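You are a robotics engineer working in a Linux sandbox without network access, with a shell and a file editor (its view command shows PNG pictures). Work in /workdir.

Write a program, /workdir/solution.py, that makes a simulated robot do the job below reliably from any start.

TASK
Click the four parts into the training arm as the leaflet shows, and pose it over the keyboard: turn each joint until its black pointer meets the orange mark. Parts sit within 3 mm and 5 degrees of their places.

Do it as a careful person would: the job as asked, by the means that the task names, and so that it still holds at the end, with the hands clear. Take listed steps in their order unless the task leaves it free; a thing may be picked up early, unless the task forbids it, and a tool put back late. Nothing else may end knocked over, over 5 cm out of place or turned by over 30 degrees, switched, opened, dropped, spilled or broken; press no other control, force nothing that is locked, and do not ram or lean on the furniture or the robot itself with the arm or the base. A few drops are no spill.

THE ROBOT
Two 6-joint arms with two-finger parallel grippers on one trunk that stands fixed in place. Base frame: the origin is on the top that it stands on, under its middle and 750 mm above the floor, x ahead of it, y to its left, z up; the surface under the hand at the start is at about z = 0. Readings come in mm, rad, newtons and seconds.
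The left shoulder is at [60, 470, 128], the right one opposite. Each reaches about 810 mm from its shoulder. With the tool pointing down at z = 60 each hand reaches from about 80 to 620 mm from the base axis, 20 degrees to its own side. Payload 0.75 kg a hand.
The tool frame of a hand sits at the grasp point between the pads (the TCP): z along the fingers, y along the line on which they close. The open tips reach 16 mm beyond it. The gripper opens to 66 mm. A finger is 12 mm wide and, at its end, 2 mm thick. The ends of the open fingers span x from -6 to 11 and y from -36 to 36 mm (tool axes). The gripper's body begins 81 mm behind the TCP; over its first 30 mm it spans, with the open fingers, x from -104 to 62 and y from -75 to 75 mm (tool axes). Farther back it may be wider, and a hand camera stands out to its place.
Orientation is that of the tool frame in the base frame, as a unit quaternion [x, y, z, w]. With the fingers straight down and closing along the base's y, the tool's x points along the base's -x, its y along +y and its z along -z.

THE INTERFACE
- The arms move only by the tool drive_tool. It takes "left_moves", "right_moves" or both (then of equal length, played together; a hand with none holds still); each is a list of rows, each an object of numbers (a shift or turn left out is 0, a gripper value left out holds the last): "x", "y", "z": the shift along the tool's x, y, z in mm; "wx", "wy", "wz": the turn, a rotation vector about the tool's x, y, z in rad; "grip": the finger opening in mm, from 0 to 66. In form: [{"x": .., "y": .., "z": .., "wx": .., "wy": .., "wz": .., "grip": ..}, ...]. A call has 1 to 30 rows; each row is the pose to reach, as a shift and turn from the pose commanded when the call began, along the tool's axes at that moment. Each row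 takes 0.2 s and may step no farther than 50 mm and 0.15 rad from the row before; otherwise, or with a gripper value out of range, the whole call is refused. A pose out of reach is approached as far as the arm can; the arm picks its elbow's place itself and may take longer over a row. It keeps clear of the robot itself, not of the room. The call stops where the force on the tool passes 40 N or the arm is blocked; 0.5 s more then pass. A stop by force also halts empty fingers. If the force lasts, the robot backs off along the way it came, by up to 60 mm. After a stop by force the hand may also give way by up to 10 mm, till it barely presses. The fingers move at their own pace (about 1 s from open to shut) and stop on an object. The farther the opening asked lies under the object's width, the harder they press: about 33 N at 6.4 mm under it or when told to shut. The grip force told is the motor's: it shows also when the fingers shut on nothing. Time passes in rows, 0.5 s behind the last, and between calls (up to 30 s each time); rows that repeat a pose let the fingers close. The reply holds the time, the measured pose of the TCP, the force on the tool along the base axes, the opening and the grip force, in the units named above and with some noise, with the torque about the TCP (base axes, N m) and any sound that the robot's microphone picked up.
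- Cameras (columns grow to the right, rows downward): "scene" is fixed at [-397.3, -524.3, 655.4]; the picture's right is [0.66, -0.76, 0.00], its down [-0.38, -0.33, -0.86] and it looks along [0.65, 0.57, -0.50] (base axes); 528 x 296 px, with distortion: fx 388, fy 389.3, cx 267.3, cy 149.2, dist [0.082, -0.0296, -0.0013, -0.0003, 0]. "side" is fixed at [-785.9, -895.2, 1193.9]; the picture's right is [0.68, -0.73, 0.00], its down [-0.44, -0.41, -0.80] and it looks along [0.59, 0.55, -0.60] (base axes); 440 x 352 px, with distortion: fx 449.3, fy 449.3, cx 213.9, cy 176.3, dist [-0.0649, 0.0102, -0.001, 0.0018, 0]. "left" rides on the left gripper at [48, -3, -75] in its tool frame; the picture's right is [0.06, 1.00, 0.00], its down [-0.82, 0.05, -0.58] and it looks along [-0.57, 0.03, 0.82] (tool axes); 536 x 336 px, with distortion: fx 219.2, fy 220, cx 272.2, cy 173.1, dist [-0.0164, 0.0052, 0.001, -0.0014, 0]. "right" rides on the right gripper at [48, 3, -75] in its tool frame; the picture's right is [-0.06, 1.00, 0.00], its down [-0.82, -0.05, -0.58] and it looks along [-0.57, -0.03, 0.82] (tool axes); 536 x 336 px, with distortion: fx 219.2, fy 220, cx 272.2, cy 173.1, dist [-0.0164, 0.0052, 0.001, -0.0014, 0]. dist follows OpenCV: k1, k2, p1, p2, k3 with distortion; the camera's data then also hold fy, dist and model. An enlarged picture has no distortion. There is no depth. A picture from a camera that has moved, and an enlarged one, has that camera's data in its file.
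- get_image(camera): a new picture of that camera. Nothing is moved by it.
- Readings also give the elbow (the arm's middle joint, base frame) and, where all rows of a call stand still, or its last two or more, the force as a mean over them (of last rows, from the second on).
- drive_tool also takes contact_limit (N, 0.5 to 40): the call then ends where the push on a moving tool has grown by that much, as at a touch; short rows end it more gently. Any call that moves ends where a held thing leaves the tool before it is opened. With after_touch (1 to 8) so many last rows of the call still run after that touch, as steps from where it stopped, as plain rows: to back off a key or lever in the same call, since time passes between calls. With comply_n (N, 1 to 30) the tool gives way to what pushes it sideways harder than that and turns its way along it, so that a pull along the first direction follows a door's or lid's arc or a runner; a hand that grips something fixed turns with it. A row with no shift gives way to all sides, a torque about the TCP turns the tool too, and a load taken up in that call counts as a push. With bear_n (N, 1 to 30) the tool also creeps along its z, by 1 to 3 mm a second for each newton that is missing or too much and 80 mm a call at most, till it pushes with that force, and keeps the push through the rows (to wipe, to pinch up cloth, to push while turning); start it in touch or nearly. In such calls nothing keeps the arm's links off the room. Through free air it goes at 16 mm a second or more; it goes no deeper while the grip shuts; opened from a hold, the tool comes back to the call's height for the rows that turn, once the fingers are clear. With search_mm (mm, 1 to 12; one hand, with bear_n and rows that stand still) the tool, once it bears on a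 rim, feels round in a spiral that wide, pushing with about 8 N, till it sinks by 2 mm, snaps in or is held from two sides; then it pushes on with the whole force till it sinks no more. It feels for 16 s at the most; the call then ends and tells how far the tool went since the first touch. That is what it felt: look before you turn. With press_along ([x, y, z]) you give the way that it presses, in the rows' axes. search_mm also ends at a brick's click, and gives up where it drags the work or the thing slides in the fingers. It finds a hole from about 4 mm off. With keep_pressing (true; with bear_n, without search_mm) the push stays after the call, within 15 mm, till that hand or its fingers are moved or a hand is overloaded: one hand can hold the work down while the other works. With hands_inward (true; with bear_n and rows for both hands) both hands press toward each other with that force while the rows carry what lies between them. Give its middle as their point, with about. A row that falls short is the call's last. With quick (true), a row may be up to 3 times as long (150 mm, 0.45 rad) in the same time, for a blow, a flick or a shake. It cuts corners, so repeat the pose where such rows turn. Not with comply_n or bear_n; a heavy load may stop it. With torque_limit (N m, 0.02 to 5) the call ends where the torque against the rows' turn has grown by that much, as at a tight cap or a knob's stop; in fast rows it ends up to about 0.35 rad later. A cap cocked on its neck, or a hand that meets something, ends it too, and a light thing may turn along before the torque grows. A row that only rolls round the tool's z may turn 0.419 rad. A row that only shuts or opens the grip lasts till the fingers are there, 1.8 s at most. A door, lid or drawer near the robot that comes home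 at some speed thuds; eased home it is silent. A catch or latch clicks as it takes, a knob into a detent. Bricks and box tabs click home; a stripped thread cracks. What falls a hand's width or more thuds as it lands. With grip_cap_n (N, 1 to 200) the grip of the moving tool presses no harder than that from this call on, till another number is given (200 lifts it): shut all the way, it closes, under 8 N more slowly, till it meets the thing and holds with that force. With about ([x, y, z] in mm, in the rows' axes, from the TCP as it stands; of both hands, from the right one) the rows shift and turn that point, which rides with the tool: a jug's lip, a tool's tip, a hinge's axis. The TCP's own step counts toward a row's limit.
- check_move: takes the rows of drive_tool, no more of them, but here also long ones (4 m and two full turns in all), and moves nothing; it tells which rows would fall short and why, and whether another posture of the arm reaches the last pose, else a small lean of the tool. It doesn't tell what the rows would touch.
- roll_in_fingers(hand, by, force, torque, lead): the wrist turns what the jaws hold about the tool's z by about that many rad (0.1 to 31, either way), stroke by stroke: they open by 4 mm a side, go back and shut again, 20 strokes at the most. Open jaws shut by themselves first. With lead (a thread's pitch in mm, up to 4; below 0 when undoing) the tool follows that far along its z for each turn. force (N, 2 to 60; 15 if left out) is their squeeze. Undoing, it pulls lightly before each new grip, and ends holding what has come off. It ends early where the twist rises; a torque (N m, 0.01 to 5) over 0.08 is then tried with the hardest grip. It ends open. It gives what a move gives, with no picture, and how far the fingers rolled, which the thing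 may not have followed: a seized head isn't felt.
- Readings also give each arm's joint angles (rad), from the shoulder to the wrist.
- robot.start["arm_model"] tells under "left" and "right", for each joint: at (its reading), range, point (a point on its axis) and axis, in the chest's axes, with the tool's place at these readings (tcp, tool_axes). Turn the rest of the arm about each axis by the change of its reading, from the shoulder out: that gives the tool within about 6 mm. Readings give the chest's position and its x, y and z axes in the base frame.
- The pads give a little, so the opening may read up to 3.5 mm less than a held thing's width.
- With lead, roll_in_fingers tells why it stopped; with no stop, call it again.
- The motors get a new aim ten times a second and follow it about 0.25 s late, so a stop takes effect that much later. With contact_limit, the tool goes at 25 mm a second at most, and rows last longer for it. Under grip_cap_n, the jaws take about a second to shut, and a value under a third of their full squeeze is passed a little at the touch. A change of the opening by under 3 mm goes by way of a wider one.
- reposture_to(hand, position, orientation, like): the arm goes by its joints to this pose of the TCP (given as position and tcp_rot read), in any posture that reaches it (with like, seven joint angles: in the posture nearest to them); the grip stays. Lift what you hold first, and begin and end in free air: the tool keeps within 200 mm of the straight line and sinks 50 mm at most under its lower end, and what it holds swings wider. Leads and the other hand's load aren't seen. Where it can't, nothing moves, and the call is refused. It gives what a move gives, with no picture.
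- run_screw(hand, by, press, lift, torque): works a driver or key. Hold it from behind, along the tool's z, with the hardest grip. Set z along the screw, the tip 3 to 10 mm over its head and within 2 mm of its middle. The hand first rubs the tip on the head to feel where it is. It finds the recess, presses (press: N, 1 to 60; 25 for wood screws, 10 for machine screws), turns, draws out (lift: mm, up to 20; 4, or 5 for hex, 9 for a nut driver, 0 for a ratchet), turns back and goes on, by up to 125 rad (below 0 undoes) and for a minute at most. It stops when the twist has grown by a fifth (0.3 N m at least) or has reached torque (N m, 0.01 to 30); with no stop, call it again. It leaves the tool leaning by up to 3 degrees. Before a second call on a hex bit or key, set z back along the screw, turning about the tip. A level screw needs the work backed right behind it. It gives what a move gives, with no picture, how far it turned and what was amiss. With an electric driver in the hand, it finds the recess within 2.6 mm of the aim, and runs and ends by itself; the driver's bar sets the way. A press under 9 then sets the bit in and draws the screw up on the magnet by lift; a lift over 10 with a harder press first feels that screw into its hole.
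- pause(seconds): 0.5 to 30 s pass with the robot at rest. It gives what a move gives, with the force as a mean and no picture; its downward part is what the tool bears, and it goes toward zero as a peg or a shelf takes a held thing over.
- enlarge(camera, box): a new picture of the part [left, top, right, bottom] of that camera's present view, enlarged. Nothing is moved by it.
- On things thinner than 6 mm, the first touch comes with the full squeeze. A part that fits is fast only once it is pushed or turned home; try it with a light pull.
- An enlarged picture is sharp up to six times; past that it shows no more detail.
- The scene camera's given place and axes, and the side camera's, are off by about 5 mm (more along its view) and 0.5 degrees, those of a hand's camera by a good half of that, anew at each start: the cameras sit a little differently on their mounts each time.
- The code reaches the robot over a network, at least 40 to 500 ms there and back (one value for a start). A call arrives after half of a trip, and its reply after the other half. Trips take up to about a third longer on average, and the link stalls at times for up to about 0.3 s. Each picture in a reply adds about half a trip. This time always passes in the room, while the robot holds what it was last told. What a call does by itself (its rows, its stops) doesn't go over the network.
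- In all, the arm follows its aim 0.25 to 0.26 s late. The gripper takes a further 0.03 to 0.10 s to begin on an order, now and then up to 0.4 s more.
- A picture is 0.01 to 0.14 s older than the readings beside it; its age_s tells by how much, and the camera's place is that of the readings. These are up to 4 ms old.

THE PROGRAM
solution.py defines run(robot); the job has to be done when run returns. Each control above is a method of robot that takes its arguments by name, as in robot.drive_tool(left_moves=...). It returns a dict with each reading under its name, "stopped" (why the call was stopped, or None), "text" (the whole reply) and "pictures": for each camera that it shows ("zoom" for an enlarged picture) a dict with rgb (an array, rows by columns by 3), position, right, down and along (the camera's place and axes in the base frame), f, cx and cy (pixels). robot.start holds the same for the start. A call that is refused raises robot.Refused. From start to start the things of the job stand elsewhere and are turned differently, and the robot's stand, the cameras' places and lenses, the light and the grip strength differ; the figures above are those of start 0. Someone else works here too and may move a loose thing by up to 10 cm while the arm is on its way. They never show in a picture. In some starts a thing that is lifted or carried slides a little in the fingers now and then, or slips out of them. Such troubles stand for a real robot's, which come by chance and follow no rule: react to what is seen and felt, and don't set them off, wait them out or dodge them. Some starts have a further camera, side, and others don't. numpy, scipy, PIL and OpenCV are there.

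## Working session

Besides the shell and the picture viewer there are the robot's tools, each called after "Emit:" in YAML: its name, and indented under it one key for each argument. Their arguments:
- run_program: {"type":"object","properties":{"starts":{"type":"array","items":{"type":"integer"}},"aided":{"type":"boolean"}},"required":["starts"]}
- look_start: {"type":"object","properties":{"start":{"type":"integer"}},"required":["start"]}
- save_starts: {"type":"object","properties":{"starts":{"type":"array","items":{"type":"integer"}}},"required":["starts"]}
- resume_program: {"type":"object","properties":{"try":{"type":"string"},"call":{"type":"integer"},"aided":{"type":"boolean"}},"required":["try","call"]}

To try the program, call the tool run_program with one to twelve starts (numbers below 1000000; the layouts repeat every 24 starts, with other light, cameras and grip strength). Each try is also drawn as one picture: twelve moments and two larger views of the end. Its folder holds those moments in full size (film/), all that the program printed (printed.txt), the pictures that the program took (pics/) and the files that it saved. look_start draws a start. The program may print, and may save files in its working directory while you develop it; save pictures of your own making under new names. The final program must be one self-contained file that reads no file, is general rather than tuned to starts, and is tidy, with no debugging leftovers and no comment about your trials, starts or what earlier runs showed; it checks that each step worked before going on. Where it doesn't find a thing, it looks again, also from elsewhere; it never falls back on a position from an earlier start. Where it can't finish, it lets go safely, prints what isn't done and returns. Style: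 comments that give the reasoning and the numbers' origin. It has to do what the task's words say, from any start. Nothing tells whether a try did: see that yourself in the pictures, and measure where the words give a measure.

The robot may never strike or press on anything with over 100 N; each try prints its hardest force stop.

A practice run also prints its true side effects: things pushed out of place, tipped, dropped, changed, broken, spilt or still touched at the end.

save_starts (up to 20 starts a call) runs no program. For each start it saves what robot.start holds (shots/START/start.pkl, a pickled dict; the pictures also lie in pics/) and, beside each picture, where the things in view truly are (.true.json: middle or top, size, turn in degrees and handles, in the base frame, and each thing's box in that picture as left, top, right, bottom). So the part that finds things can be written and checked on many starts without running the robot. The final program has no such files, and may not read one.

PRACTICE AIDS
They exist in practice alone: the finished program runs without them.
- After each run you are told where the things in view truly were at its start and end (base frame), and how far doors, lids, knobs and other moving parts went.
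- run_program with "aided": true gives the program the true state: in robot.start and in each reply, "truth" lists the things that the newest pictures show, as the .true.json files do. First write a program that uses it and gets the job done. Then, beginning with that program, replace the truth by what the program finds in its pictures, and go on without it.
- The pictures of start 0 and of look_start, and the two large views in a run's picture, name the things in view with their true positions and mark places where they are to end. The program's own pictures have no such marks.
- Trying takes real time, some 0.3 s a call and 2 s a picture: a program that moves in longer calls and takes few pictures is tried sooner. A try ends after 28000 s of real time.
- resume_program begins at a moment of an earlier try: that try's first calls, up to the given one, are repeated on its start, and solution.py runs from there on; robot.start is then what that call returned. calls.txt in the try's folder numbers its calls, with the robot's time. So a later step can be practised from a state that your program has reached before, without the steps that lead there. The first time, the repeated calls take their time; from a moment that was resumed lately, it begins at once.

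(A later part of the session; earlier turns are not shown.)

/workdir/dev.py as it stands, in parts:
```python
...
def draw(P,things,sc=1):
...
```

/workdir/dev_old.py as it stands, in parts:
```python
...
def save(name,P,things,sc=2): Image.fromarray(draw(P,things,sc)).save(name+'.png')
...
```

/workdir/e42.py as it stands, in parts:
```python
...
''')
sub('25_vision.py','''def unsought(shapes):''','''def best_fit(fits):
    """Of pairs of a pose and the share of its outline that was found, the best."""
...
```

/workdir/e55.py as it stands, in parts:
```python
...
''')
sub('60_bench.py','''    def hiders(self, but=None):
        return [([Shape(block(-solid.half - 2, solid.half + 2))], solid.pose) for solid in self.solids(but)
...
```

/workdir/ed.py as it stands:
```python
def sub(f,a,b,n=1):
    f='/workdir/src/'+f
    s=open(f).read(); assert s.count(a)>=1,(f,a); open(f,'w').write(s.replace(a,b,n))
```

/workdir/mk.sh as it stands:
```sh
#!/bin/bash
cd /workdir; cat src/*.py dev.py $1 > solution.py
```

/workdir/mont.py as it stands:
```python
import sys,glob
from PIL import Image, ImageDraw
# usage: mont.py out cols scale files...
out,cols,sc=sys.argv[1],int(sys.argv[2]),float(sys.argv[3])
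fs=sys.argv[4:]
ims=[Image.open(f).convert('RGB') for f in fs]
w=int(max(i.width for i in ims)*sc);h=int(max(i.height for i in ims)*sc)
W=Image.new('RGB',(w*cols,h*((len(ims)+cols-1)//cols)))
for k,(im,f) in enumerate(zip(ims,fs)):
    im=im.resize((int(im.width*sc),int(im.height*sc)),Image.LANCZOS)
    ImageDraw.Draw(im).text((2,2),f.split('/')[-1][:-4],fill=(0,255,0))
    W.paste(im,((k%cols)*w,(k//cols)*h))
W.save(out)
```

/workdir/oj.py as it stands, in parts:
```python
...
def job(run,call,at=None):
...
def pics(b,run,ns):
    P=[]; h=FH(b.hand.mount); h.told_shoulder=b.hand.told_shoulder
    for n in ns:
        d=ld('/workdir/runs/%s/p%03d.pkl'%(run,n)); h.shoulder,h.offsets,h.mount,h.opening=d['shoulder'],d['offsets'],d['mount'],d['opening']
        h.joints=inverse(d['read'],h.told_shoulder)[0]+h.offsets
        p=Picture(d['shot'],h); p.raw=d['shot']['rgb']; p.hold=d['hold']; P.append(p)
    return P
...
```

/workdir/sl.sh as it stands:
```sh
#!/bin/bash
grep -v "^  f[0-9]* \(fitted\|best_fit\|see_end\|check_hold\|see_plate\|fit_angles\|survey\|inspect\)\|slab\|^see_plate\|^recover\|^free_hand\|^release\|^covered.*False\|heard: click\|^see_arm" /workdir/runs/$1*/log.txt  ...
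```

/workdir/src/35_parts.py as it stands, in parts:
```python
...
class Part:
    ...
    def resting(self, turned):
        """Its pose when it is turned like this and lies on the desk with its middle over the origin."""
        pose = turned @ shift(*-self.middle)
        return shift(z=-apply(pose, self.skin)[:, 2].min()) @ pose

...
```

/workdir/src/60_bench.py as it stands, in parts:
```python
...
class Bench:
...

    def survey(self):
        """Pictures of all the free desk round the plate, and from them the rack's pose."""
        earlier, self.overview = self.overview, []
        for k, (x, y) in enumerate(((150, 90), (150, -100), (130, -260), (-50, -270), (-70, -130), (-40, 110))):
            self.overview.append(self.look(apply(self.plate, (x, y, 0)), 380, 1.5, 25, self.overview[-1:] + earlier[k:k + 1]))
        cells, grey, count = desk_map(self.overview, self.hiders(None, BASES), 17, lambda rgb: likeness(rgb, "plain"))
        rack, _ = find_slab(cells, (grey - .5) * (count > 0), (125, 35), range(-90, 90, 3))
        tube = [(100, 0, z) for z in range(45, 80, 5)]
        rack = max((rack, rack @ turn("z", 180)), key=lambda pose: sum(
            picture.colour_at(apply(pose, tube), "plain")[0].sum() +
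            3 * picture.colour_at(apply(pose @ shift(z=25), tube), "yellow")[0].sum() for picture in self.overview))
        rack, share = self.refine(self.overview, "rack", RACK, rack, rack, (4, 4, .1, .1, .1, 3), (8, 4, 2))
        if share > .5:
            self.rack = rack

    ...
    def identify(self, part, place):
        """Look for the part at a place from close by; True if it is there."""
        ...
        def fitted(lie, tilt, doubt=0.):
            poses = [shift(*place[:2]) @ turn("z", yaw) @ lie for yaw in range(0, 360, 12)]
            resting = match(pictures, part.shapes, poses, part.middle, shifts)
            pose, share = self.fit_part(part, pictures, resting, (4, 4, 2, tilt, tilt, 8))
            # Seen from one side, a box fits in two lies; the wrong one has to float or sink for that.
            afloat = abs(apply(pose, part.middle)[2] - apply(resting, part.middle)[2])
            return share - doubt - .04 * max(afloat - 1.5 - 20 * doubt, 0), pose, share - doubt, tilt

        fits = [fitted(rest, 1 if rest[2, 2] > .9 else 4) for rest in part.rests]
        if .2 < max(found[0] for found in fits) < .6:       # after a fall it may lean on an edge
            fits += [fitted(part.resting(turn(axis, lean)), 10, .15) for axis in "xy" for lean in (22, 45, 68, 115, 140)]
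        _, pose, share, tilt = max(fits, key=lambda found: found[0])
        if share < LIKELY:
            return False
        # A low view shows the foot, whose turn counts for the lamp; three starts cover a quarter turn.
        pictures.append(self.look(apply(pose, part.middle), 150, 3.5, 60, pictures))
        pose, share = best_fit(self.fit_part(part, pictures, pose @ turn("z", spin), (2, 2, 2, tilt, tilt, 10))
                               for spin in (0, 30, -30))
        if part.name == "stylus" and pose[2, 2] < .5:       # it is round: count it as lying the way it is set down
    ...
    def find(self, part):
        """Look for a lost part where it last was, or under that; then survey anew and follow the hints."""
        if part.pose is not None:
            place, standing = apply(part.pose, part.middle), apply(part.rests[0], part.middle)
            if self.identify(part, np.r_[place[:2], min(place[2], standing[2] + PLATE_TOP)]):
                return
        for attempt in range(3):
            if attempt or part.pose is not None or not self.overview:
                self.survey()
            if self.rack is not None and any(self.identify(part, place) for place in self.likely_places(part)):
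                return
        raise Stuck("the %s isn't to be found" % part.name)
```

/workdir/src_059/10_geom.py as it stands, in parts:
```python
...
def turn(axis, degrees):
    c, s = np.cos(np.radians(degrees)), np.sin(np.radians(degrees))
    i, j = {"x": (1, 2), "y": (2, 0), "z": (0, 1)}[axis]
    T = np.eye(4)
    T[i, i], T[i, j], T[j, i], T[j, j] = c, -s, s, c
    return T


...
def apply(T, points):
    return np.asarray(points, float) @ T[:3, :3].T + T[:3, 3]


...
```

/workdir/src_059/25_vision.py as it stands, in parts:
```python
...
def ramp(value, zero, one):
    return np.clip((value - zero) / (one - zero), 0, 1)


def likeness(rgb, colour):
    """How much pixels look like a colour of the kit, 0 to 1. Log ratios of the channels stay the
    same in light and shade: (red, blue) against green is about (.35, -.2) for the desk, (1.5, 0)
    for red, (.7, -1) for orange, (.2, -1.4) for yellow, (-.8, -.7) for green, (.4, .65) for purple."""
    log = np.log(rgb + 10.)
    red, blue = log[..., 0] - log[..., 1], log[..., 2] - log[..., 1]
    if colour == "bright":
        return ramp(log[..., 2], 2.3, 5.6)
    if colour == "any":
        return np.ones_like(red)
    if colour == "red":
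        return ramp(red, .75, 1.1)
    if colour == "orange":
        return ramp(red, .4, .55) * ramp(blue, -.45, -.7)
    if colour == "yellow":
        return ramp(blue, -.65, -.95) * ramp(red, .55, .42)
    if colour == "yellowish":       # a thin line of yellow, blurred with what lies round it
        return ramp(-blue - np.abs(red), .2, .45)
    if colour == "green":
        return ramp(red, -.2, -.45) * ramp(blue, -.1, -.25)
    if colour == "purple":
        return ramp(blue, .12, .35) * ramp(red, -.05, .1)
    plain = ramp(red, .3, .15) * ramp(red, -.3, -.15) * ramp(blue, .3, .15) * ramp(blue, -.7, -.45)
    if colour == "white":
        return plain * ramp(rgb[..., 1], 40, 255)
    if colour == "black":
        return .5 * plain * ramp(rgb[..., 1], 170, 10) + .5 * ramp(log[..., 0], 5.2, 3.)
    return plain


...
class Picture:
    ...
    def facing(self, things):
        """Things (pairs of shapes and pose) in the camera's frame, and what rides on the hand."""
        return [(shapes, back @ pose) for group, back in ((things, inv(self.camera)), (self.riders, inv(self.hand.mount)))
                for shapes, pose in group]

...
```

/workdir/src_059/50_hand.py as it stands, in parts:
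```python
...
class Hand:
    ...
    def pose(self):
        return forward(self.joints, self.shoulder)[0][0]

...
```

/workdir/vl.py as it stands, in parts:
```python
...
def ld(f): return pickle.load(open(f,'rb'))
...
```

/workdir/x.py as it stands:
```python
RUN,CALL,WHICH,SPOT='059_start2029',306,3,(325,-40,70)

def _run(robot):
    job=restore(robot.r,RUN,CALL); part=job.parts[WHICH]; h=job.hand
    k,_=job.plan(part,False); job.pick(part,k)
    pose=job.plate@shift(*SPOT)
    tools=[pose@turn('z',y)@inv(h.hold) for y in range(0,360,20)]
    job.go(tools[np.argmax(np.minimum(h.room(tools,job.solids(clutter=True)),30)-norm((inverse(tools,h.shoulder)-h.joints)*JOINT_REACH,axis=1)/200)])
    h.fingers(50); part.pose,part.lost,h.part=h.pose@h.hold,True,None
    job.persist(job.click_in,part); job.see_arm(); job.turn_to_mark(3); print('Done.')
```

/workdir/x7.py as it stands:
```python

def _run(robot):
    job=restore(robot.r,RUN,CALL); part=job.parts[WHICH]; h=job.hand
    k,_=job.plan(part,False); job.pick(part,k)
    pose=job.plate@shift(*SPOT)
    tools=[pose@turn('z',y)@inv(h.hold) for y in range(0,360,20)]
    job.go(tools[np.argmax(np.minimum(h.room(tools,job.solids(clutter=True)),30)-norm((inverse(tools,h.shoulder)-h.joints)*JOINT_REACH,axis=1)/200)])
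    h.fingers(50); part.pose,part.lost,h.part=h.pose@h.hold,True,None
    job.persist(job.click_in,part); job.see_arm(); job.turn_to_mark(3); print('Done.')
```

```bash
cd /workdir && ./sl.sh 061 220 70
```

```text
plan(stylus, False) c308-308 t680 -> (1513, None)
  f001 pick 1.00 [-1.1, 0.62, -0.0, -0.03, 0.04, 0.01] [1]
check_hold() c320-321 t706 -> None [ 2.3  0.1 78.9] y149.6 t179.7
pick(stylus, 1513) c308-321 t706 -> True
identify(stylus, [499.3 178.9 119. ]) c324-331 t738 -> False [499.3 178.9  70.1] y-119.1 t0.0 | stylus [501.0, 168.0, 66.0][-170.0, 11]
survey() c331-345 t774 -> None [256.1  59.    0. ] y176.9 t0.0
likely_places(stylus) c345-345 t774 -> () 
survey() c345-360 t816 -> None [255.7  59.1  -0. ] y177.0 t0.0
likely_places(stylus) c360-360 t816 -> () 
survey() c360-374 t854 -> None [256.1  59.4  -0. ] y-3.3 t0.0
likely_places(stylus) c374-374 t854 -> ([492. 183.  95.]) 
identify(stylus, [492. 183.  95.]) c374-380 t873 -> False [499.3 178.9  70.1] y-119.1 t0.0 | stylus [501.0, 168.0, 66.0][-170.0, 11]
identify(stylus, [499.3 178.9 119. ]) c391-396 t913 -> False [499.3 178.9  70.1] y-119.1 t0.0 | stylus [501.0, 168.0, 66.0][-170.0, 11]
survey() c396-410 t957 -> None [255.5  58.9  -0. ] y-3.0 t0.0
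likely_places(stylus) c410-410 t957 -> () 
survey() c410-425 t998 -> None [256.3  59.2   0. ] y-3.2 t0.0
likely_places(stylus) c425-425 t998 -> () 
survey() c425-439 t1037 -> None [255.9  58.9  -0. ] y-3.0 t0.0
likely_places(stylus) c439-439 t1037 -> () 
identify(stylus, [499.3 178.9 119. ]) c449-454 t1074 -> False [499.3 178.9  70.1] y-119.1 t0.0 | stylus [501.0, 168.0, 66.0][-170.0, 11]
survey() c454-467 t1115 -> None [256.3  59.4   0. ] y-3.4 t0.0
likely_places(stylus) c467-467 t1115 -> () 
survey() c467-481 t1155 -> None [255.8  58.9  -0. ] y176.9 t0.0
likely_places(stylus) c481-481 t1155 -> () 
survey() c481-495 t1194 -> None [255.9  59.3   0. ] y-3.2 t0.0
likely_places(stylus) c495-495 t1194 -> () 
identify(stylus, [499.3 178.9 119. ]) c506-514 t1246 -> False [499.3 178.9  70.1] y-119.1 t0.0 | stylus [501.0, 168.0, 66.0][-170.0, 11]
survey() c514-529 t1285 -> None [255.7  58.8  -0.1] y-3.0 t0.0
likely_places(stylus) c529-529 t1285 -> () 
survey() c529-544 t1328 -> None [256.1  58.8  -0.1] y-3.0 t0.0
likely_places(stylus) c544-544 t1328 -> () 
survey() c544-558 t1367 -> None [255.9  58.9  -0. ] y-3.0 t0.0
likely_places(stylus) c558-558 t1367 -> () 
identify(stylus, [499.3 178.9 119. ]) c568-573 t1404 -> False [499.3 178.9  70.1] y-119.1 t0.0 | stylus [501.0, 168.0, 66.0][-170.0, 11]
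survey() c573-587 t1449 -> None [256.3  59.6   0. ] y-3.2 t0.0
likely_places(stylus) c587-587 t1449 -> () 
survey() c587-601 t1487 -> None [255.9  59.   -0. ] y-3.1 t0.0
likely_places(stylus) c601-601 t1487 -> () 
survey() c601-616 t1530 -> None [256.   59.3   0. ] y-3.2 t0.0
likely_places(stylus) c616-616 t1530 -> () 
identify(stylus, [499.3 178.9 119. ]) c626-630 t1565 -> False [499.3 178.9  70.1] y-119.1 t0.0 | stylus [501.0, 168.0, 66.0][-170.0, 11]
survey() c630-644 t1610 -> None [255.8  58.9  -0. ] y-3.1 t0.0
likely_places(stylus) c644-644 t1610 -> () 
survey() c644-658 t1651 -> None [256.1  59.5   0. ] y-3.3 t0.0
likely_places(stylus) c658-658 t1651 -> () 
survey() c658-671 t1689 -> None [255.7  58.9  -0. ] y-3.1 t0.0
likely_places(stylus) c671-671 t1689 -> () 
identify(stylus, [499.3 178.9 119. ]) c681-686 t1726 -> False [499.3 178.9  70.1] y-119.1 t0.0 | stylus [501.0, 168.0, 66.0][-170.0, 11]
survey() c686-701 t1770 -> None [256.1  59.3   0. ] y-3.2 t0.0
likely_places(stylus) c701-701 t1770 -> () 
survey() c701-715 t1810 -> None [255.6  59.2  -0.1] y-3.0 t0.0
likely_places(stylus) c715-715 t1810 -> () 
survey() c715-729 t1851 -> None [256.2  59.1   0. ] y-3.3 t0.0
likely_places(stylus) c729-729 t1851 -> () 
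identify(stylus, [499.3 178.9 119. ]) c740-748 t1907 -> False [499.3 178.9  70.1] y-119.1 t0.0 | stylus [501.0, 168.0, 66.0][-170.0, 11]
survey() c748-763 t1946 -> None [255.9  58.8  -0. ] y-3.0 t0.0
likely_places(stylus) c763-763 t1946 -> () 
survey() c763-778 t1990 -> None [255.5  58.9   0. ] y-3.1 t0.0
likely_places(stylus) c778-778 t1990 -> () 
survey() c778-792 t2029 -> None [256.   58.7  -0. ] y-3.0 t0.0
likely_places(stylus) c792-792 t2029 -> () 
identify(stylus, [499.3 178.9 119. ]) c802-807 t2066 -> False [499.3 178.9  70.1] y-119.1 t0.0 | stylus [501.0, 168.0, 66.0][-170.0, 11]
survey() c807-821 t2108 -> None [256.2  59.5   0. ] y-3.2 t0.0
likely_places(stylus) c821-821 t2108 -> () 
survey() c821-835 t2148 -> None [255.7  58.9  -0. ] y-3.0 t0.0
likely_places(stylus) c835-835 t2148 -> () 
survey() c835-849 t2188 -> None [255.7  59.4   0. ] y-3.3 t0.0
likely_places(stylus) c849-849 t2188 -> () 
identify(stylus, [499.3 178.9 119. ]) c860-864 t2223 -> False [499.3 178.9  70.1] y-119.1 t0.0 | stylus [501.0, 168.0, 66.0][-170.0, 11]
survey() c864-877 t2262 -> None [255.5  58.5  -0. ] y-2.9 t0.0
```

```bash
cd /workdir && R=runs/061_start2029; grep "^  f" $R/log.txt | sed -n 7,50p | awk 'NR%3==1' | cut -c1-110; python3 mont.py v/a.png 2 0.75 $R/f007_*.jpg $R/f013_*.jpg $R/f016_*.jpg $R/f019_*.jpg; ls $R/pics | head -40 | tr '\n' ' '
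```

```text
  f007 fitted 0.24 [0.82, 0.0, -1.07, -0.93, -0.1, 1.98] [3, 4]
  f010 fitted 0.27 [1.56, 0.02, 0.19, -0.11, 0.21, 1.12] [3, 4]
  f013 fitted 0.50 [0.35, -0.19, 0.63, 1.83, -4.7, -1.86] [3, 4]
  f016 fitted 0.38 [-1.66, 3.84, -0.94, -2.69, -7.43, 1.7] [3, 4]
  f019 fitted 0.19 [2.04, -1.33, -2.11, -2.62, -14.68, 1.69] [3, 4]
  f022 fitted 0.20 [5.39, -3.16, -1.28, 1.16, 0.22, 0.36] [3, 4]
  f025 fitted 0.25 [2.37, 1.23, -0.38, 1.8, 0.51, -0.17] [3, 4]
  f028 fitted 0.53 [0.34, -0.31, 1.09, 3.48, -0.73, -2.75] [3, 4]
  f031 fitted 0.38 [-0.18, 2.37, -0.93, -1.94, -7.84, -3.79] [3, 4]
  f034 fitted 0.14 [-2.02, 3.42, 1.33, 1.94, 3.23, -2.02] [3, 4]
  f037 fitted 0.21 [-0.58, 2.42, 1.46, -1.34, -3.38, 0.83] [3, 4]
  f040 fitted 0.23 [3.13, 1.52, -0.47, -0.15, -2.67, -1.62] [3, 4]
  f043 best_fit 0.35 [-0.2, 0.11, 0.6, 1.73, 0.11, 1.74] [3, 4, 5]
  f046 best_fit 0.20 [0.02, 0.06, 0.03, 0.0, 0.0, -0.0] [5]
  f049 best_fit 0.69 [-0.05, 0.03, -0.0, -0.0, 0.0, 0.0] [4]
1000_zoom.json 1000_zoom.png 1002_zoom.json 1002_zoom.png 1005_zoom.json 1005_zoom.png 1007_zoom.json 1007_zoom.png 1009_zoom.json 1009_zoom.png 1012_zoom.json 1012_zoom.png 1014_zoom.json 1014_zoom.png 1016_zoom.json 1016_zoom.png 1018_zoom.json 1018_zoom.png 1020_zoom.json 1020_zoom.png 1023_zoom.json 1023_zoom.png 1025_zoom.json 1025_zoom.png 1027_zoom.json 1027_zoom.png 1029_zoom.json 1029_zoom.png 1032_zoom.json 1032_zoom.png 1034_zoom.json 1034_zoom.png 1036_zoom.json 1036_zoom.png 1039_zoom.json 1039_zoom.png 1042_zoom.json 1042_zoom.png 1045_zoom.json 1045_zoom.png 
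```

View /workdir/v/a.png

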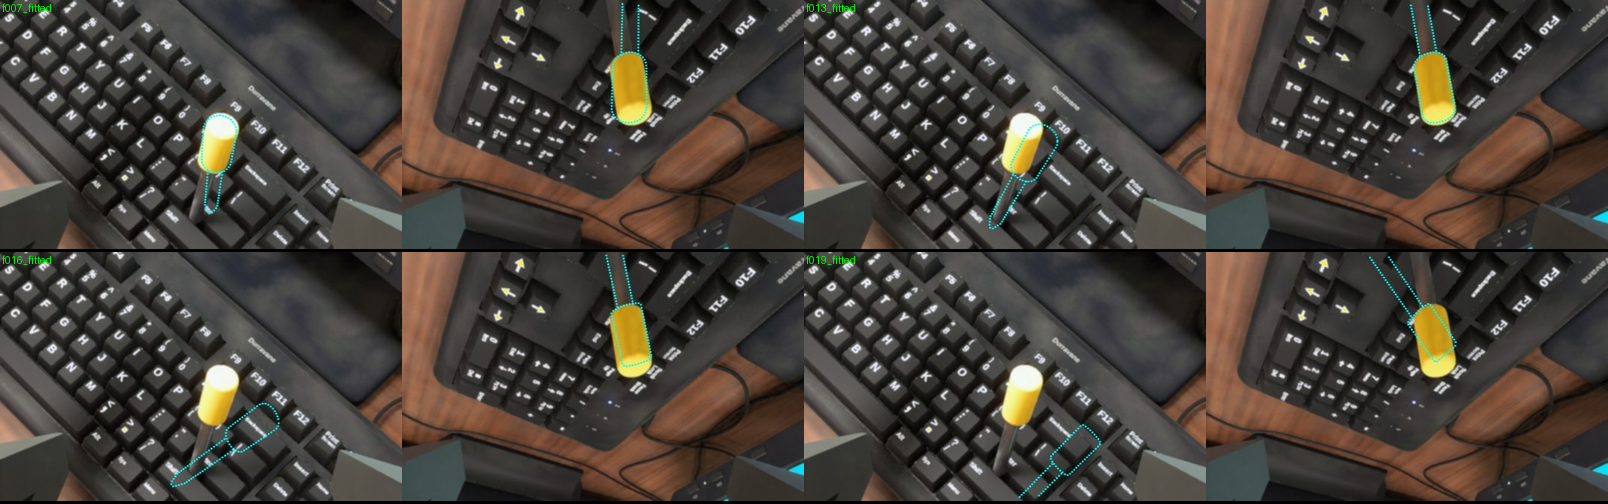

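```bash
cd /workdir && cat q13.py; ls runs/061_start2029/state*; grep -n "fitted" runs/061_start2029/log.txt | grep -o "\[[0-9]*, [0-9]*\]$" | uniq | head -8 | tr '\n' ' '; grep "best_fit" runs/061_start2029/log.txt | grep -o "\[[0-9]*, [0-9]*, [0-9]*\]$" | uniq | head -20 | tr '\n' ' '
```

```text
import pickle,numpy as np
D=[]
for f in ('ia','ib'):
    F=open('v/%s.pkl'%f,'rb')
    while True:
        try: D.append(pickle.load(F))
        except Exception: break
print(len(D))
for name in ('radio','battery','signal','stylus'):
    good2=[];good3=[];wrong=[];absent=[]
    for run,n,was,ok,d,rec in D:
        if n!=name: continue
        if (was=='True')!=bool(ok): print('  changed',run,n,was,ok,round(d))
        two=[r for r in rec if r[0]==2]; g=[r for r in two if r[3]<9 and r[4]<12]
        if g:
            good2.append(max(g,key=lambda r:r[2])[1:3]); w=[r for r in two if r[4]>=25]
            if w: wrong.append((round(good2[-1][1]-max(r[2] for r in w),2),round(good2[-1][0]-max(r[1] for r in w),2)))
            t=[r for r in rec if r[0]==3]
            if t: good3.append(max(t,key=lambda r:r[2])[1:3])
        else: absent.append(max(two,key=lambda r:r[2])[1:3]+(round(d),))
    f=lambda L:' '.join('/'.join('%g'%v for v in r) for r in L)
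    print(name,'\n true2 (joint/relaxed)',f(sorted(good2)[:7]),'\n true3',f(sorted(good3)[:7]),'\n lead over wrong lie (relaxed/joint)',f(sorted(wrong)[:6]),'\n absent',f(sorted(absent,key=lambda r:-r[1])[:8]))
runs/061_start2029/state1039.pkl
runs/061_start2029/state1097.pkl
runs/061_start2029/state1165.pkl
runs/061_start2029/state386.pkl
runs/061_start2029/state444.pkl
runs/061_start2029/state501.pkl
runs/061_start2029/state563.pkl
runs/061_start2029/state622.pkl
runs/061_start2029/state676.pkl
runs/061_start2029/state735.pkl
runs/061_start2029/state797.pkl
runs/061_start2029/state855.pkl
runs/061_start2029/state922.pkl
runs/061_start2029/state978.pkl
[3, 4] [24, 25] [30, 31] [54, 55] [78, 79] [103, 104] [127, 128] [151, 152] [3, 4, 5] [78, 79, 80] [175, 176, 177] [276, 277, 278] [325, 326, 327] 
```

```bash
cd /workdir && cat > q19.py <<'E'
from oj import *
run='061_start2029'
b=job(run,386); p=b.parts[3]
for ns,place in (([3,4,5],[499.3,178.9,119.]),([24,25],[492.,183,95]),([30,31],[499.3,178.9,119.]),([54,55],[499.3,178.9,119.]),([78,79,80],[499.3,178.9,119.]),([175,176,177],[499.3,178.9,119.])):
    P=pics(b,run,ns)
    for q,n in zip(P,ns):
        d=ld('/workdir/runs/%s/p%03d.pkl'%(run,n)); q.rgb=cv2.GaussianBlur(np.float32(d['shot']['rgb']*d['gains']),(0,0),.7)
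    it=iter(P+[P[0]]); b.look=lambda *a,**k: next(it)
    ok=b.identify(p,np.array(place)); print(ns,ok,apply(p.pose,p.middle),np.degrees(np.arccos(p.pose[2,2])) if ok else '')
E
python3 - <<'E'
import sys; sys.path.insert(0,'/workdir')
from ed import sub
sub('60_bench.py','''            fits += [fitted(part.resting(turn(axis, lean)), 10, .15) for axis in "xy" for lean in (22, 45, 68, 115, 140)]''',
'''            fits += [fitted(part.resting(turn(axis, lean)), 10, .15) for axis in "xy" for lean in (10, 25, 45, 68, 115, 140)]''')
E
python3 q19.py
```

```text
[3, 4, 5] False [499.3  178.9  143.14] 
[24, 25] True [512.42 179.73  93.24] 11.587269610657781
[30, 31] False [512.42 179.73  93.24] 
[54, 55] False [512.42 179.73  93.24] 
[78, 79, 80] False [512.42 179.73  93.24] 
[175, 176, 177] False [512.42 179.73  93.24] 
```

```bash
cd /workdir && cat >> q19.py <<'E'
    if ns[0] in (30,54,78,175):
        Image.fromarray(np.hstack([draw(q,q.facing([(p.shapes,T0)]),1) for q in P[:2]])).save('v/k%d.png'%ns[0])
E
sed -i 's/^    ok=b.identify/    ok=b.identify/' q19.py
python3 - <<'E'
s=open('/workdir/q19.py').read()
s=s.replace("b=job(run,386); p=b.parts[3]","""b=job(run,386); p=b.parts[3]; T0=None
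_fp=b.fit_part
def fp(part,pictures,pose,spread,pivot=None):
    r=_fp(part,pictures,pose,spread,pivot); REC.append('%d: %s t%.0f -> %s t%.0f %.2f'%(len(pictures),np.round(apply(pose,part.middle)),np.degrees(np.arccos(pose[2,2])),np.round(apply(r[0],part.middle)),np.degrees(np.arccos(r[0][2,2])),r[1])); return r
b.fit_part=fp""").replace("    ok=b.identify","    REC=[]; ok=b.identify").replace("    it=iter","    REC=[]\n    it=iter").replace("    if ns[0] in","    if ok: T0=p.pose\n    print('\\n'.join('   '+r for r in REC if float(r.split()[-1])>.3))\n    if ns[0] in")
open('/workdir/q19.py','w').write(s)
E
python3 q19.py; python3 mont.py v/a.png 2 .8 v/k30.png v/k54.png v/k78.png v/k175.png
```

```text
[3, 4, 5] False [499.3  178.9  143.14] 
   2: [513. 177.  89.] t10 -> [512. 179.  92.] t9 0.54
   2: [514. 174.  84.] t25 -> [516. 174.  86.] t22 0.53
   2: [526. 159.  70.] t45 -> [525. 163.  69.] t37 0.39
   2: [513. 177.  89.] t10 -> [512. 179.  92.] t9 0.54
   2: [513. 176.  84.] t25 -> [516. 174.  86.] t24 0.53
   2: [525. 161.  70.] t45 -> [525. 163.  69.] t37 0.38
   3: [512. 179.  92.] t9 -> [513. 179.  93.] t9 0.39
   3: [512. 179.  92.] t9 -> [513. 179.  93.] t9 0.39
   3: [512. 179.  92.] t9 -> [513. 179.  93.] t9 0.39
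[24, 25] True [512.42 179.73  93.24] 11.587269610657781
   2: [512. 180.  93.] t0 -> [512. 180.  94.] t3 0.34
   2: [513. 177.  89.] t10 -> [512. 180.  93.] t11 0.46
   2: [514. 172.  84.] t25 -> [516. 172.  85.] t25 0.43
   2: [519. 164.  79.] t45 -> [517. 168.  79.] t46 0.35
   2: [513. 177.  89.] t10 -> [512. 180.  93.] t12 0.70
   2: [513. 177.  93.] t25 -> [513. 178.  92.] t25 0.49
   2: [519. 164.  79.] t45 -> [518. 167.  78.] t41 0.37
   2: [520. 153.  55.] t68 -> [525. 150.  56.] t66 0.32
   3: [512. 180.  93.] t12 -> [512. 180.  93.] t12 0.63
   3: [512. 180.  93.] t12 -> [512. 180.  93.] t12 0.63
   3: [512. 180.  93.] t12 -> [512. 180.  93.] t12 0.63
[30, 31] False [512.42 179.73  93.24] 
   2: [513. 176.  89.] t10 -> [512. 179.  93.] t5 0.35
   2: [523. 185.  79.] t45 -> [521. 187.  79.] t41 0.33
   2: [510. 174.  93.] t25 -> [509. 177.  94.] t19 0.36
   2: [523. 186.  79.] t45 -> [521. 187.  79.] t41 0.34
[54, 55] False [512.42 179.73  93.24] 
   2: [513. 176.  89.] t10 -> [512. 179.  93.] t7 0.38
   2: [510. 176.  93.] t25 -> [509. 177.  93.] t21 0.33
   2: [522. 186.  79.] t45 -> [521. 187.  80.] t37 0.31
   2: [510. 176.  93.] t25 -> [509. 177.  93.] t21 0.35
[78, 79, 80] False [512.42 179.73  93.24] 
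   2: [511. 180.  93.] t0 -> [511. 180.  93.] t1 0.42
   2: [513. 173.  84.] t25 -> [513. 175.  85.] t26 0.31
   2: [514. 173.  84.] t25 -> [513. 175.  86.] t26 0.34
   3: [511. 180.  93.] t1 -> [512. 180.  93.] t3 0.35
   3: [511. 180.  93.] t1 -> [512. 180.  93.] t3 0.35
   3: [511. 180.  93.] t1 -> [512. 180.  93.] t3 0.35
[175, 176, 177] False [512.42 179.73  93.24] 
   2: [511. 180.  93.] t0 -> [511. 180.  94.] t1 0.40
   2: [514. 173.  84.] t25 -> [513. 176.  86.] t27 0.34
   2: [514. 173.  84.] t25 -> [513. 175.  85.] t26 0.32
   3: [511. 180.  94.] t1 -> [513. 180.  93.] t2 0.32
   3: [511. 180.  94.] t1 -> [513. 180.  93.] t2 0.32
   3: [511. 180.  94.] t1 -> [513. 180.  93.] t2 0.32
```

View /workdir/v/a.png

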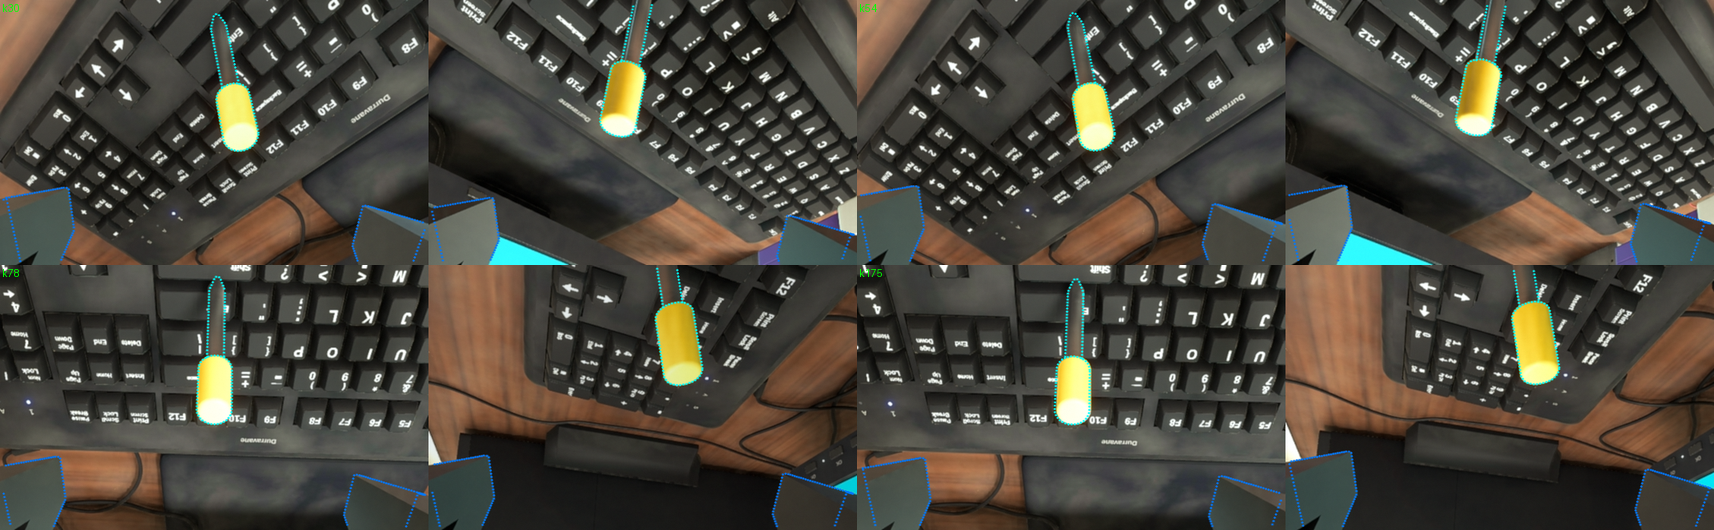

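```bash
cd /workdir && cat > e56.py <<'E'
from ed import sub
sub('25_vision.py','''    if colour == "yellow":
        return ramp(blue, -.65, -.95) * ramp(red, .55, .42)
''','''    if colour == "yellow":          # over the black keyboard it burns out; .15 is enough to show an edge
        return np.maximum(ramp(blue, -.65, -.95) * ramp(red, .55, .42), .15 * ramp(-blue - np.abs(red), .1, .3))
''')
sub('60_bench.py','''    def survey(self):
        """Pictures of all the free desk round the plate, and from them the rack's pose."""
        earlier, self.overview = self.overview, []
        for k, (x, y) in enumerate(((150, 90), (150, -100), (130, -260), (-50, -270), (-70, -130), (-40, 110))):
''','''    def survey(self, keyboard):
        """Pictures of all the free desk round the plate, of the keyboard too if asked, and from them
        the rack's pose."""
        earlier, self.overview = self.overview, []
        aims = [(150, 90), (150, -100), (130, -260), (-50, -270), (-70, -130), (-40, 110)]
        for k, (x, y) in enumerate(aims + [(320, 120), (320, -80)] * keyboard):
''')
sub('60_bench.py','''                self.survey()''','''                self.survey(keyboard=part.on_end and part.pose is not None)''')
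E
python3 e56.py; python3 q19.py | grep -v "^   2"; cat q12.py | head -50
```

```text
[3, 4, 5] True [512.29 179.59  93.31] 11.496984217161316
   3: [512. 179.  93.] t12 -> [512. 180.  93.] t11 0.81
   3: [512. 179.  93.] t12 -> [512. 180.  93.] t11 0.81
   3: [512. 179.  93.] t12 -> [512. 180.  93.] t11 0.81
[24, 25] True [512.31 179.78  93.06] 11.512632882665962
   3: [512. 180.  93.] t12 -> [512. 180.  93.] t12 0.75
   3: [512. 180.  93.] t12 -> [512. 180.  93.] t12 0.75
   3: [512. 180.  93.] t12 -> [512. 180.  93.] t12 0.75
[30, 31] False [512.31 179.78  93.06] 
[54, 55] True [512.24 179.36  93.14] 11.412783439041513
   3: [512. 179.  93.] t11 -> [512. 179.  93.] t11 0.87
   3: [512. 179.  93.] t11 -> [512. 179.  93.] t11 0.87
   3: [512. 179.  93.] t11 -> [512. 179.  93.] t11 0.87
[78, 79, 80] False [512.24 179.36  93.14] 
   3: [511. 180.  93.] t1 -> [513. 180.  93.] t4 0.44
   3: [511. 180.  93.] t1 -> [513. 180.  93.] t4 0.44
   3: [511. 180.  93.] t1 -> [513. 180.  93.] t4 0.44
[175, 176, 177] False [512.24 179.36  93.14] 
   3: [511. 180.  94.] t1 -> [513. 180.  93.] t4 0.42
   3: [511. 180.  94.] t1 -> [513. 180.  93.] t4 0.42
   3: [511. 180.  94.] t1 -> [513. 180.  93.] t4 0.42
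# replay identify / inspect on logged pictures: joint share against relaxed share
from oj import *
import os,time
def replay(run):
    L=open('runs/%s/log.txt'%run).read().split('\n')
    st=sorted(int(re.findall(r'state(\d+)',f)[0]) for f in glob.glob('runs/%s/state*.pkl'%run))
    if not st: return
    nums=[]
    for l in L:
        m=re.match(r'  f\d+ (identify|fitted|best_fit|inspect) (\S+) .* (\[[\d, ]+\])$',l)
        if m: nums=eval(m[3])
        m=re.match(r'identify\((\w+), (\[.*?\])\) c(\d+)-\d+ t\d+ -> (\w+) (.*)',l)
        if not m or '|' not in m[5] or '[' not in m[5].split('|')[-1]: continue
        place=np.array(re.findall(r'-?\d+\.?\d*',m[2]),float); call=int(m[3])
        b=job(run,max([s for s in st if s<=call]+[st[0]])); part=[p for p in b.parts if p.name.split()[0]==m[1]][0]; part.lost=True; part.seated=False
        if call<st[0]:
            for p in b.parts: p.lost=True
        T=np.array(re.findall(r'-?\d+\.?\d*',m[5].split('|')[-1]),float); y0=min((160,210,260),key=lambda y:abs(y-b.plate[1,3])); true=apply(b.plate,T[:3]-[170,y0,0])
        P=pics(b,run,nums)
        for p,n in zip(P,nums):
            g=ld('runs/%s/p%03d.pkl'%(run,n)).get('gains',np.ones(3)); p.rgb=p.rgb*np.float32(g)
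        it=iter(P+P[-1:]); b.look=lambda *a:next(it); rec=[]; rf=b.refine; fp=b.fit_part; joint=[0]
        def refine(pictures,*a):
            r=rf(pictures,*a)
            if len(pictures)>1: joint[0]=r[1]
            return r
        def fit_part(part,pictures,*a):
            r=fp(part,pictures,*a); c=(part.skin.min(0)+part.skin.max(0))/2
            rec.append((len(pictures),round(joint[0],2),round(r[1],2),round(norm(apply(r[0],c)-true)),round(abs(np.degrees(np.arccos(np.clip(r[0][2,2],-1,1)))-T[4])))); return r
        b.refine=refine; b.fit_part=fit_part
        ok=b.identify(part,place)
        pickle.dump((run,m[1],m[4],ok,norm((place-true)[:2]),rec),OUT); OUT.flush()
OUT=open('/workdir/v/%s.pkl'%sys.argv[1],'wb')
for pat in sys.argv[2:]:
    for run in sorted(glob.glob('/workdir/runs/'+pat+'*')): replay(os.path.basename(run))
```

```bash
cd /workdir && nproc; (timeout 560 python3 q12.py ia 059_start202 059_start2030 059_start2031 > /dev/null 2>v/e1.txt &) ; timeout 560 python3 q12.py ib 059_start2032 059_start2034 059_start2036 059_start2037 059_start2038 058 >/dev/null 2>v/e2.txt; sleep 15; tail -3 v/e1.txt v/e2.txt; python3 q13.py
```

```text
2
0
radio 
 true2 (joint/relaxed)  
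 true3  
 lead over wrong lie (relaxed/joint)  
 absent 
battery 
 true2 (joint/relaxed)  
 true3  
 lead over wrong lie (relaxed/joint)  
 absent 
signal 
 true2 (joint/relaxed)  
 true3  
 lead over wrong lie (relaxed/joint)  
 absent 
stylus 
 true2 (joint/relaxed)  
 true3  
 lead over wrong lie (relaxed/joint)  
 absent tail: option used in invalid context -- 3
```

```bash
cd /workdir && cat v/e1.txt | tail -n 5; grep -m3 -B3 "^identify" runs/059_start2029/log.txt | cut -c1-150
```

```text
  File "<string>", line 1240, in identify
  File "/workdir/q12.py", line 22, in <lambda>
    it=iter(P+P[-1:]); b.look=lambda *a:next(it); rec=[]; rf=b.refine; fp=b.fit_part; joint=[0]
                                        ~~~~^^^^
StopIteration
  f022 best_fit 0.61 [-0.08, 0.13, -0.11, -0.0, -0.0, 0.0] [19]
  f023 best_fit 0.98 [-0.03, 0.12, -0.02, 0.0, -0.0, 0.0] [20]
  f024 best_fit 0.98 [0.0, -0.04, 0.02, -0.0, -0.0, -0.0] [21]
identify(stylus, [354.  51.  95.]) c53-62 t183 -> True [358.6  49.7  19.1] y30.4 t0.2 | stylus [351.0, 42.0, 63.0][-3.0, 0]
--
  f043 best_fit 0.75 [0.07, -0.36, 0.03, 0.0, 0.0, 0.0] [22]
  f044 best_fit 0.74 [-0.03, 0.07, -0.05, -0.0, 0.0, 0.0] [23]
  f045 best_fit 0.66 [-0.02, 0.11, 0.05, 0.0, -0.0, 0.0] [24]
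identify(signal, [360. 150.  20.]) c62-69 t207 -> True [357.8 150.2  -0.9] y107.0 t0.7 | lamp [352.0, 142.0, 16.0][17.0, 0]
--
  f064 best_fit 0.90 [0.01, 0.06, -0.01, -0.0, -0.0, 0.0] [25]
  f065 best_fit 0.97 [-0.04, -0.13, 0.07, -0.0, 0.0, 0.0] [26]
  f066 best_fit 0.97 [0.04, 0.16, -0.07, 0.0, 0.0, -0.0] [27]
identify(radio, [291. 132.  20.]) c69-77 t233 -> True [291.9 132.4  -0.4] y148.9 t0.2 | receiver [286.0, 125.0, 25.0][-32.0, 0]
```

```bash
cd /workdir && sed -i 's/        if m: nums=eval(m\[3\])/        if m and len(eval(m[3]))>1: nums=eval(m[3])/' q12.py; export OMP_NUM_THREADS=1; (timeout 540 python3 q12.py ia 059_start202 059_start2030 059_start2031 > /dev/null 2>v/e1.txt &) ; timeout 540 python3 q12.py ib 059_start2032 059_start2034 059_start2036 059_start2037 059_start2038 058 >/dev/null 2>v/e2.txt; sleep 25; tail -n 3 v/e1.txt v/e2.txt; python3 q13.py
```

```text
==> v/e1.txt <==

==> v/e2.txt <==
65
radio 
 true2 (joint/relaxed) 0.79/0.8 0.83/0.97 0.84/0.87 0.85/0.85 0.89/0.9 0.89/0.91 0.91/0.92 
 true3 0.69/0.85 0.77/0.88 0.77/0.91 0.78/0.83 0.79/0.86 0.82/0.82 0.82/0.85 
 lead over wrong lie (relaxed/joint) 0.33/0.35 0.38/0.38 0.4/0.4 0.41/0.45 0.45/0.45 0.46/0.48 
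 absent 0.13/0.13/58 0.01/0.01/58
battery 
 true2 (joint/relaxed) 0.65/0.74 0.65/0.78 0.71/0.72 0.72/0.72 0.73/0.73 0.77/0.83 0.79/0.87 
 true3 0.59/0.8 0.6/0.71 0.63/0.77 0.64/0.78 0.67/0.77 0.68/0.76 0.71/0.76 
 lead over wrong lie (relaxed/joint) 0.38/0.37 0.39/0.39 0.42/0.29 0.43/0.37 0.44/0.46 0.45/0.43 
 absent 
signal 
 true2 (joint/relaxed) 0.48/0.52 0.54/0.63 0.73/0.73 0.73/0.83 0.74/0.74 0.76/0.76 0.78/0.78 
 true3 0.52/0.56 0.53/0.72 0.6/0.8 0.67/0.85 0.68/0.78 0.69/0.8 0.73/0.8 
 lead over wrong lie (relaxed/joint) 0.36/0.32 0.4/0.31 0.61/0.61 0.61/0.63 0.61/0.63 0.62/0.61 
 absent 
stylus 
 true2 (joint/relaxed) 0.58/0.59 0.75/0.75 0.8/0.84 0.84/0.85 0.86/0.86 0.87/0.87 0.95/0.95 
 true3 0.6/0.6 0.63/0.86 0.67/0.97 0.69/0.69 0.7/0.73 0.76/1 0.77/1 
 lead over wrong lie (relaxed/joint) 0.42/0.41 0.43/0.52 0.64/0.63 0.65/0.67 0.69/0.7 0.71/0.71 
 absent 0.09/0.04/33
```

```bash
cd /workdir && sed -i 's/^    job.persist(job.click_in,part); job.see_arm(); job.turn_to_mark(3); print(.Done..)/    try: job.persist(job.click_in,part); job.see_arm(); job.turn_to_mark(3); print("Done.")\n    except Stuck as e: print("Not done",e)/' x7.py && (echo "RUN,CALL,WHICH,SPOT='059_start2029',306,3,(325,-40,70)"; cat x7.py) > x.py; ./mk.sh x.py; tail -n 4 solution.py
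```

```text
    job.go(tools[np.argmax(np.minimum(h.room(tools,job.solids(clutter=True)),30)-norm((inverse(tools,h.shoulder)-h.joints)*JOINT_REACH,axis=1)/200)])
    h.fingers(50); part.pose,part.lost,h.part=h.pose@h.hold,True,None
    try: job.persist(job.click_in,part); job.see_arm(); job.turn_to_mark(3); print("Done.")
    except Stuck as e: print("Not done",e)
```

Emit:
resume_program:
  try: "059_start2029"
  call: 306
  aided: true

```text
start 2029: the program ran to its end; ended at 950 s after 150 calls; force stops 0; side effects: none; picture: runs/062_start2029/film.png
truly, at the start (base frame, mm): battery pack middle [169.0, 52.0, 25.0], turned -3.0 degrees; radio receiver middle [286.0, 125.0, 25.0], turned -32.0 degrees; signal lamp middle [352.0, 142.0, 16.0], turned 17.0 degrees; stylus middle [351.0, 42.0, 63.0], turned -3.0 degrees; usb stick middle [372.0, -192.0, 154.0], turned -177.0 degrees; left mouse button middle [322.0, -44.0, 23.0], slid to -0.0 (shut 0.0, open 1.0); training arm shoulder middle [192.0, 210.0, 196.0], turned to 0.0 degrees (shut -30.0, open 75.0); scroll wheel middle [325.0, -59.0, 22.0], turned to -0.0 degrees (shut 0.0, open 360.0); right mouse button middle [318.0, -73.0, 23.0], slid to -0.0 (shut 0.0, open 1.0); training arm elbow middle [192.0, 274.0, 166.0], turned to 45.0 degrees (shut -75.0, open 45.0); disc tray middle [451.0, -214.0, 262.0], slid to 0.0 (shut 0.0, open 130.0); mouse middle [295.0, -55.0, 18.0], turned -98.0 degrees; training arm wrist middle [192.0, 348.0, 145.0], turned to -45.0 degrees (shut -75.0, open 75.0); keypad point key middle [469.0, 21.0, 20.0], slid to -0.0 (shut 0.0, open 4.0); keypad enter key middle [479.0, 2.0, 21.0], slid to -0.0 (shut 0.0, open 4.0); keypad zero key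 middle [468.0, 49.0, 20.0], slid to -0.0 (shut 0.0, open 4.0)
truly, at the end (base frame, mm): battery pack middle [120.0, 246.0, 33.0], turned -91.0 degrees; radio receiver middle [120.0, 168.0, 39.0], turned -90.0 degrees; signal lamp middle [465.0, 283.0, 149.0], turned -75.0 degrees; stylus middle [492.0, 290.0, 127.0], turned -174.0 degrees; training arm elbow middle [385.0, 262.0, 142.0], turned to -44.6 degrees (shut -75.0, open 45.0); training arm shoulder middle [272.0, 231.0, 148.0], turned to 59.7 degrees (shut -30.0, open 75.0); training arm wrist middle [464.0, 283.0, 134.0], turned to -14.7 degrees (shut -75.0, open 75.0); training arm leaflet middle [265.0, -285.0, 115.0], turned -90.0 degrees; training arm turret middle [192.0, 210.0, 68.0], turned to 15.0 degrees (shut -45.0, open 135.0); left alt key middle [461.0, 356.0, 20.0], slid to -0.0 (shut 0.0, open 4.0); left system key middle [460.0, 380.0, 20.0], slid to -0.0 (shut 0.0, open 4.0); space key middle [462.0, 290.0, 20.0], slid to -0.0 (shut 0.0, open 4.0); left control key middle [460.0, 406.0, 20.0], slid to -0.0 (shut 0.0, open 4.0); fan lead middle [328.0, 488.0, 19.0]; letter x key middle [480.0, 350.0, 22.0], slid to -0.0 (shut 0.0, open 4.0); letter c key middle [480.0, 331.0, 22.0], slid to -0.0 (shut 0.0, open 4.0)
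truly, parts that move: left mouse button slides from 0 (shut) to 1 (open) mm: -0 at the start, -0 to -0 on the way, -0 at the end; training arm shoulder turns from -30 (shut) to 75 (open) degrees: 0 at the start, 0 to 62.2 on the way, 59.7 at the end; scroll wheel turns from 0 (shut) to 360 (open) degrees: -0 at the start, -0 to -0 on the way, -0 at the end; right mouse button slides from 0 (shut) to 1 (open) mm: -0 at the start, -0 to -0 on the way, -0 at the end; training arm elbow turns from -75 (shut) to 45 (open) degrees: 45 at the start, -44.6 to 45 on the way, -44.6 at the end; disc tray slides from 0 (shut) to 130 (open) mm: 0 at the start, 0 to 0 on the way, 0 at the end; training arm wrist turns from -75 (shut) to 75 (open) degrees: -45 at the start, -45 to -14.7 on the way, -14.7 at the end; keypad point key slides from 0 (shut) to 4 (open) mm: -0 at the start, -0 to -0 on the way, -0 at the end
```

```bash
cd /workdir && ./sl.sh 062 200 45
```

```text
plan(stylus, False) c308-308 t680 -> (1513, None)
  f001 pick 1.00 [-1.26, 0.73, -0.02, -0.0, 0.03, -0.0] [1]
check_hold() c322-323 t708 -> None [ 1.5  0.1 79.7] y149.6 t179.8
pick(stylus, 1513) c308-323 t708 -> True
identify(stylus, [499.2 178.5 119. ]) c326-333 t745 -> True [498.2 178.4  21.7] y117.0 t12.9 | stylus [502.0, 169.0, 66.0][-169.0, 12]
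plan(stylus, False) c333-333 t745 -> (946, None)
  f061 pick 1.00 [-1.28, -0.27, 0.03, 0.0, -0.0, 0.02] [6]
check_hold() c345-346 t773 -> None [-27.1  -0.7  73.7] y-89.9 t154.2
pick(stylus, 946) c333-346 t773 -> True
check_hold() c350-351 t778 -> None [-27.1  -0.7  73.9] y-89.9 t154.2
   ~~ c378 lower [-0.2, 0.4, -1.3] [-0.4, 0.2, -0.1] F[1, 0, 1] [0.5, -0.4, 2.3] F[1, -1, 1] [0.5, -0.5, 2.4] F[0, 1, 0] [0.5, -0.6, 2.4] F[-2, 0, -1] [0.4, -0.6, 2.3] F[-2, 0, -2] [0.6, -0.7, 2.5] F[
   ~~ c389 lower [-0.6, -0.3, -2.9] [-1.7, 0.3, -2.9] F[1, -1, 2] [-2.0, 0.4, -0.1] F[2, -1, 2] [-1.3, -0.0, 2.8] F[3, -1, 2] [0.8, -0.9, 5.1] F[3, 0, 0] [3.2, -0.5, 5.3] F[0, 1, 0] [0.9, 0.6, -1.3] F
   ~~ c409 lower [-0.5, -0.5, -21.2] [-1.1, -0.2, -1.6] F[-2, 0, 1] [-0.2, -1.3, 1.3] F[2, -1, 1] [-0.6, -1.1, 1.4] F[0, 0, 1] [-0.5, -1.1, 1.7] F[0, 0, 1] [-0.5, -1.0, 1.9] F[0, 0, 1] [-0.5, -1.1, 2.
   foot stylus [-0.06, 0.26, 6.73]
drop_in(stylus, [0. 0. 0.] y90.0 t0.0) c346-412 t857 -> None
inspect(stylus) c412-418 t872 -> 1.96
   ** t888.3 heard: snap
press_home(stylus, 1.96) c418-427 t890 -> None
inspect(stylus) c427-433 t906 -> 0.89
persist(., stylus) c326-433 t906 -> None
swing(.., [ 15.  60. -45. -14.]) c438-456 t950 -> None
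Done.
real 232 s pack [120.0, 246.0, 33.0][-91.0, 1] receiver [120.0, 168.0, 39.0][-90.0, 0] lamp [465.0, 283.0, 149.0][-75.0, 0] stylus [492.0, 290.0, 127.0][-174.0, 0] elbow [-44.6] wrist [-14.7] shoulder
```

```bash
cd /workdir && (echo "RUN,CALL,WHICH,SPOT='059_start2029',306,3,(342,-30,130)"; cat x7.py) > x.py; ./mk.sh x.py
```

```text
(no output)
```

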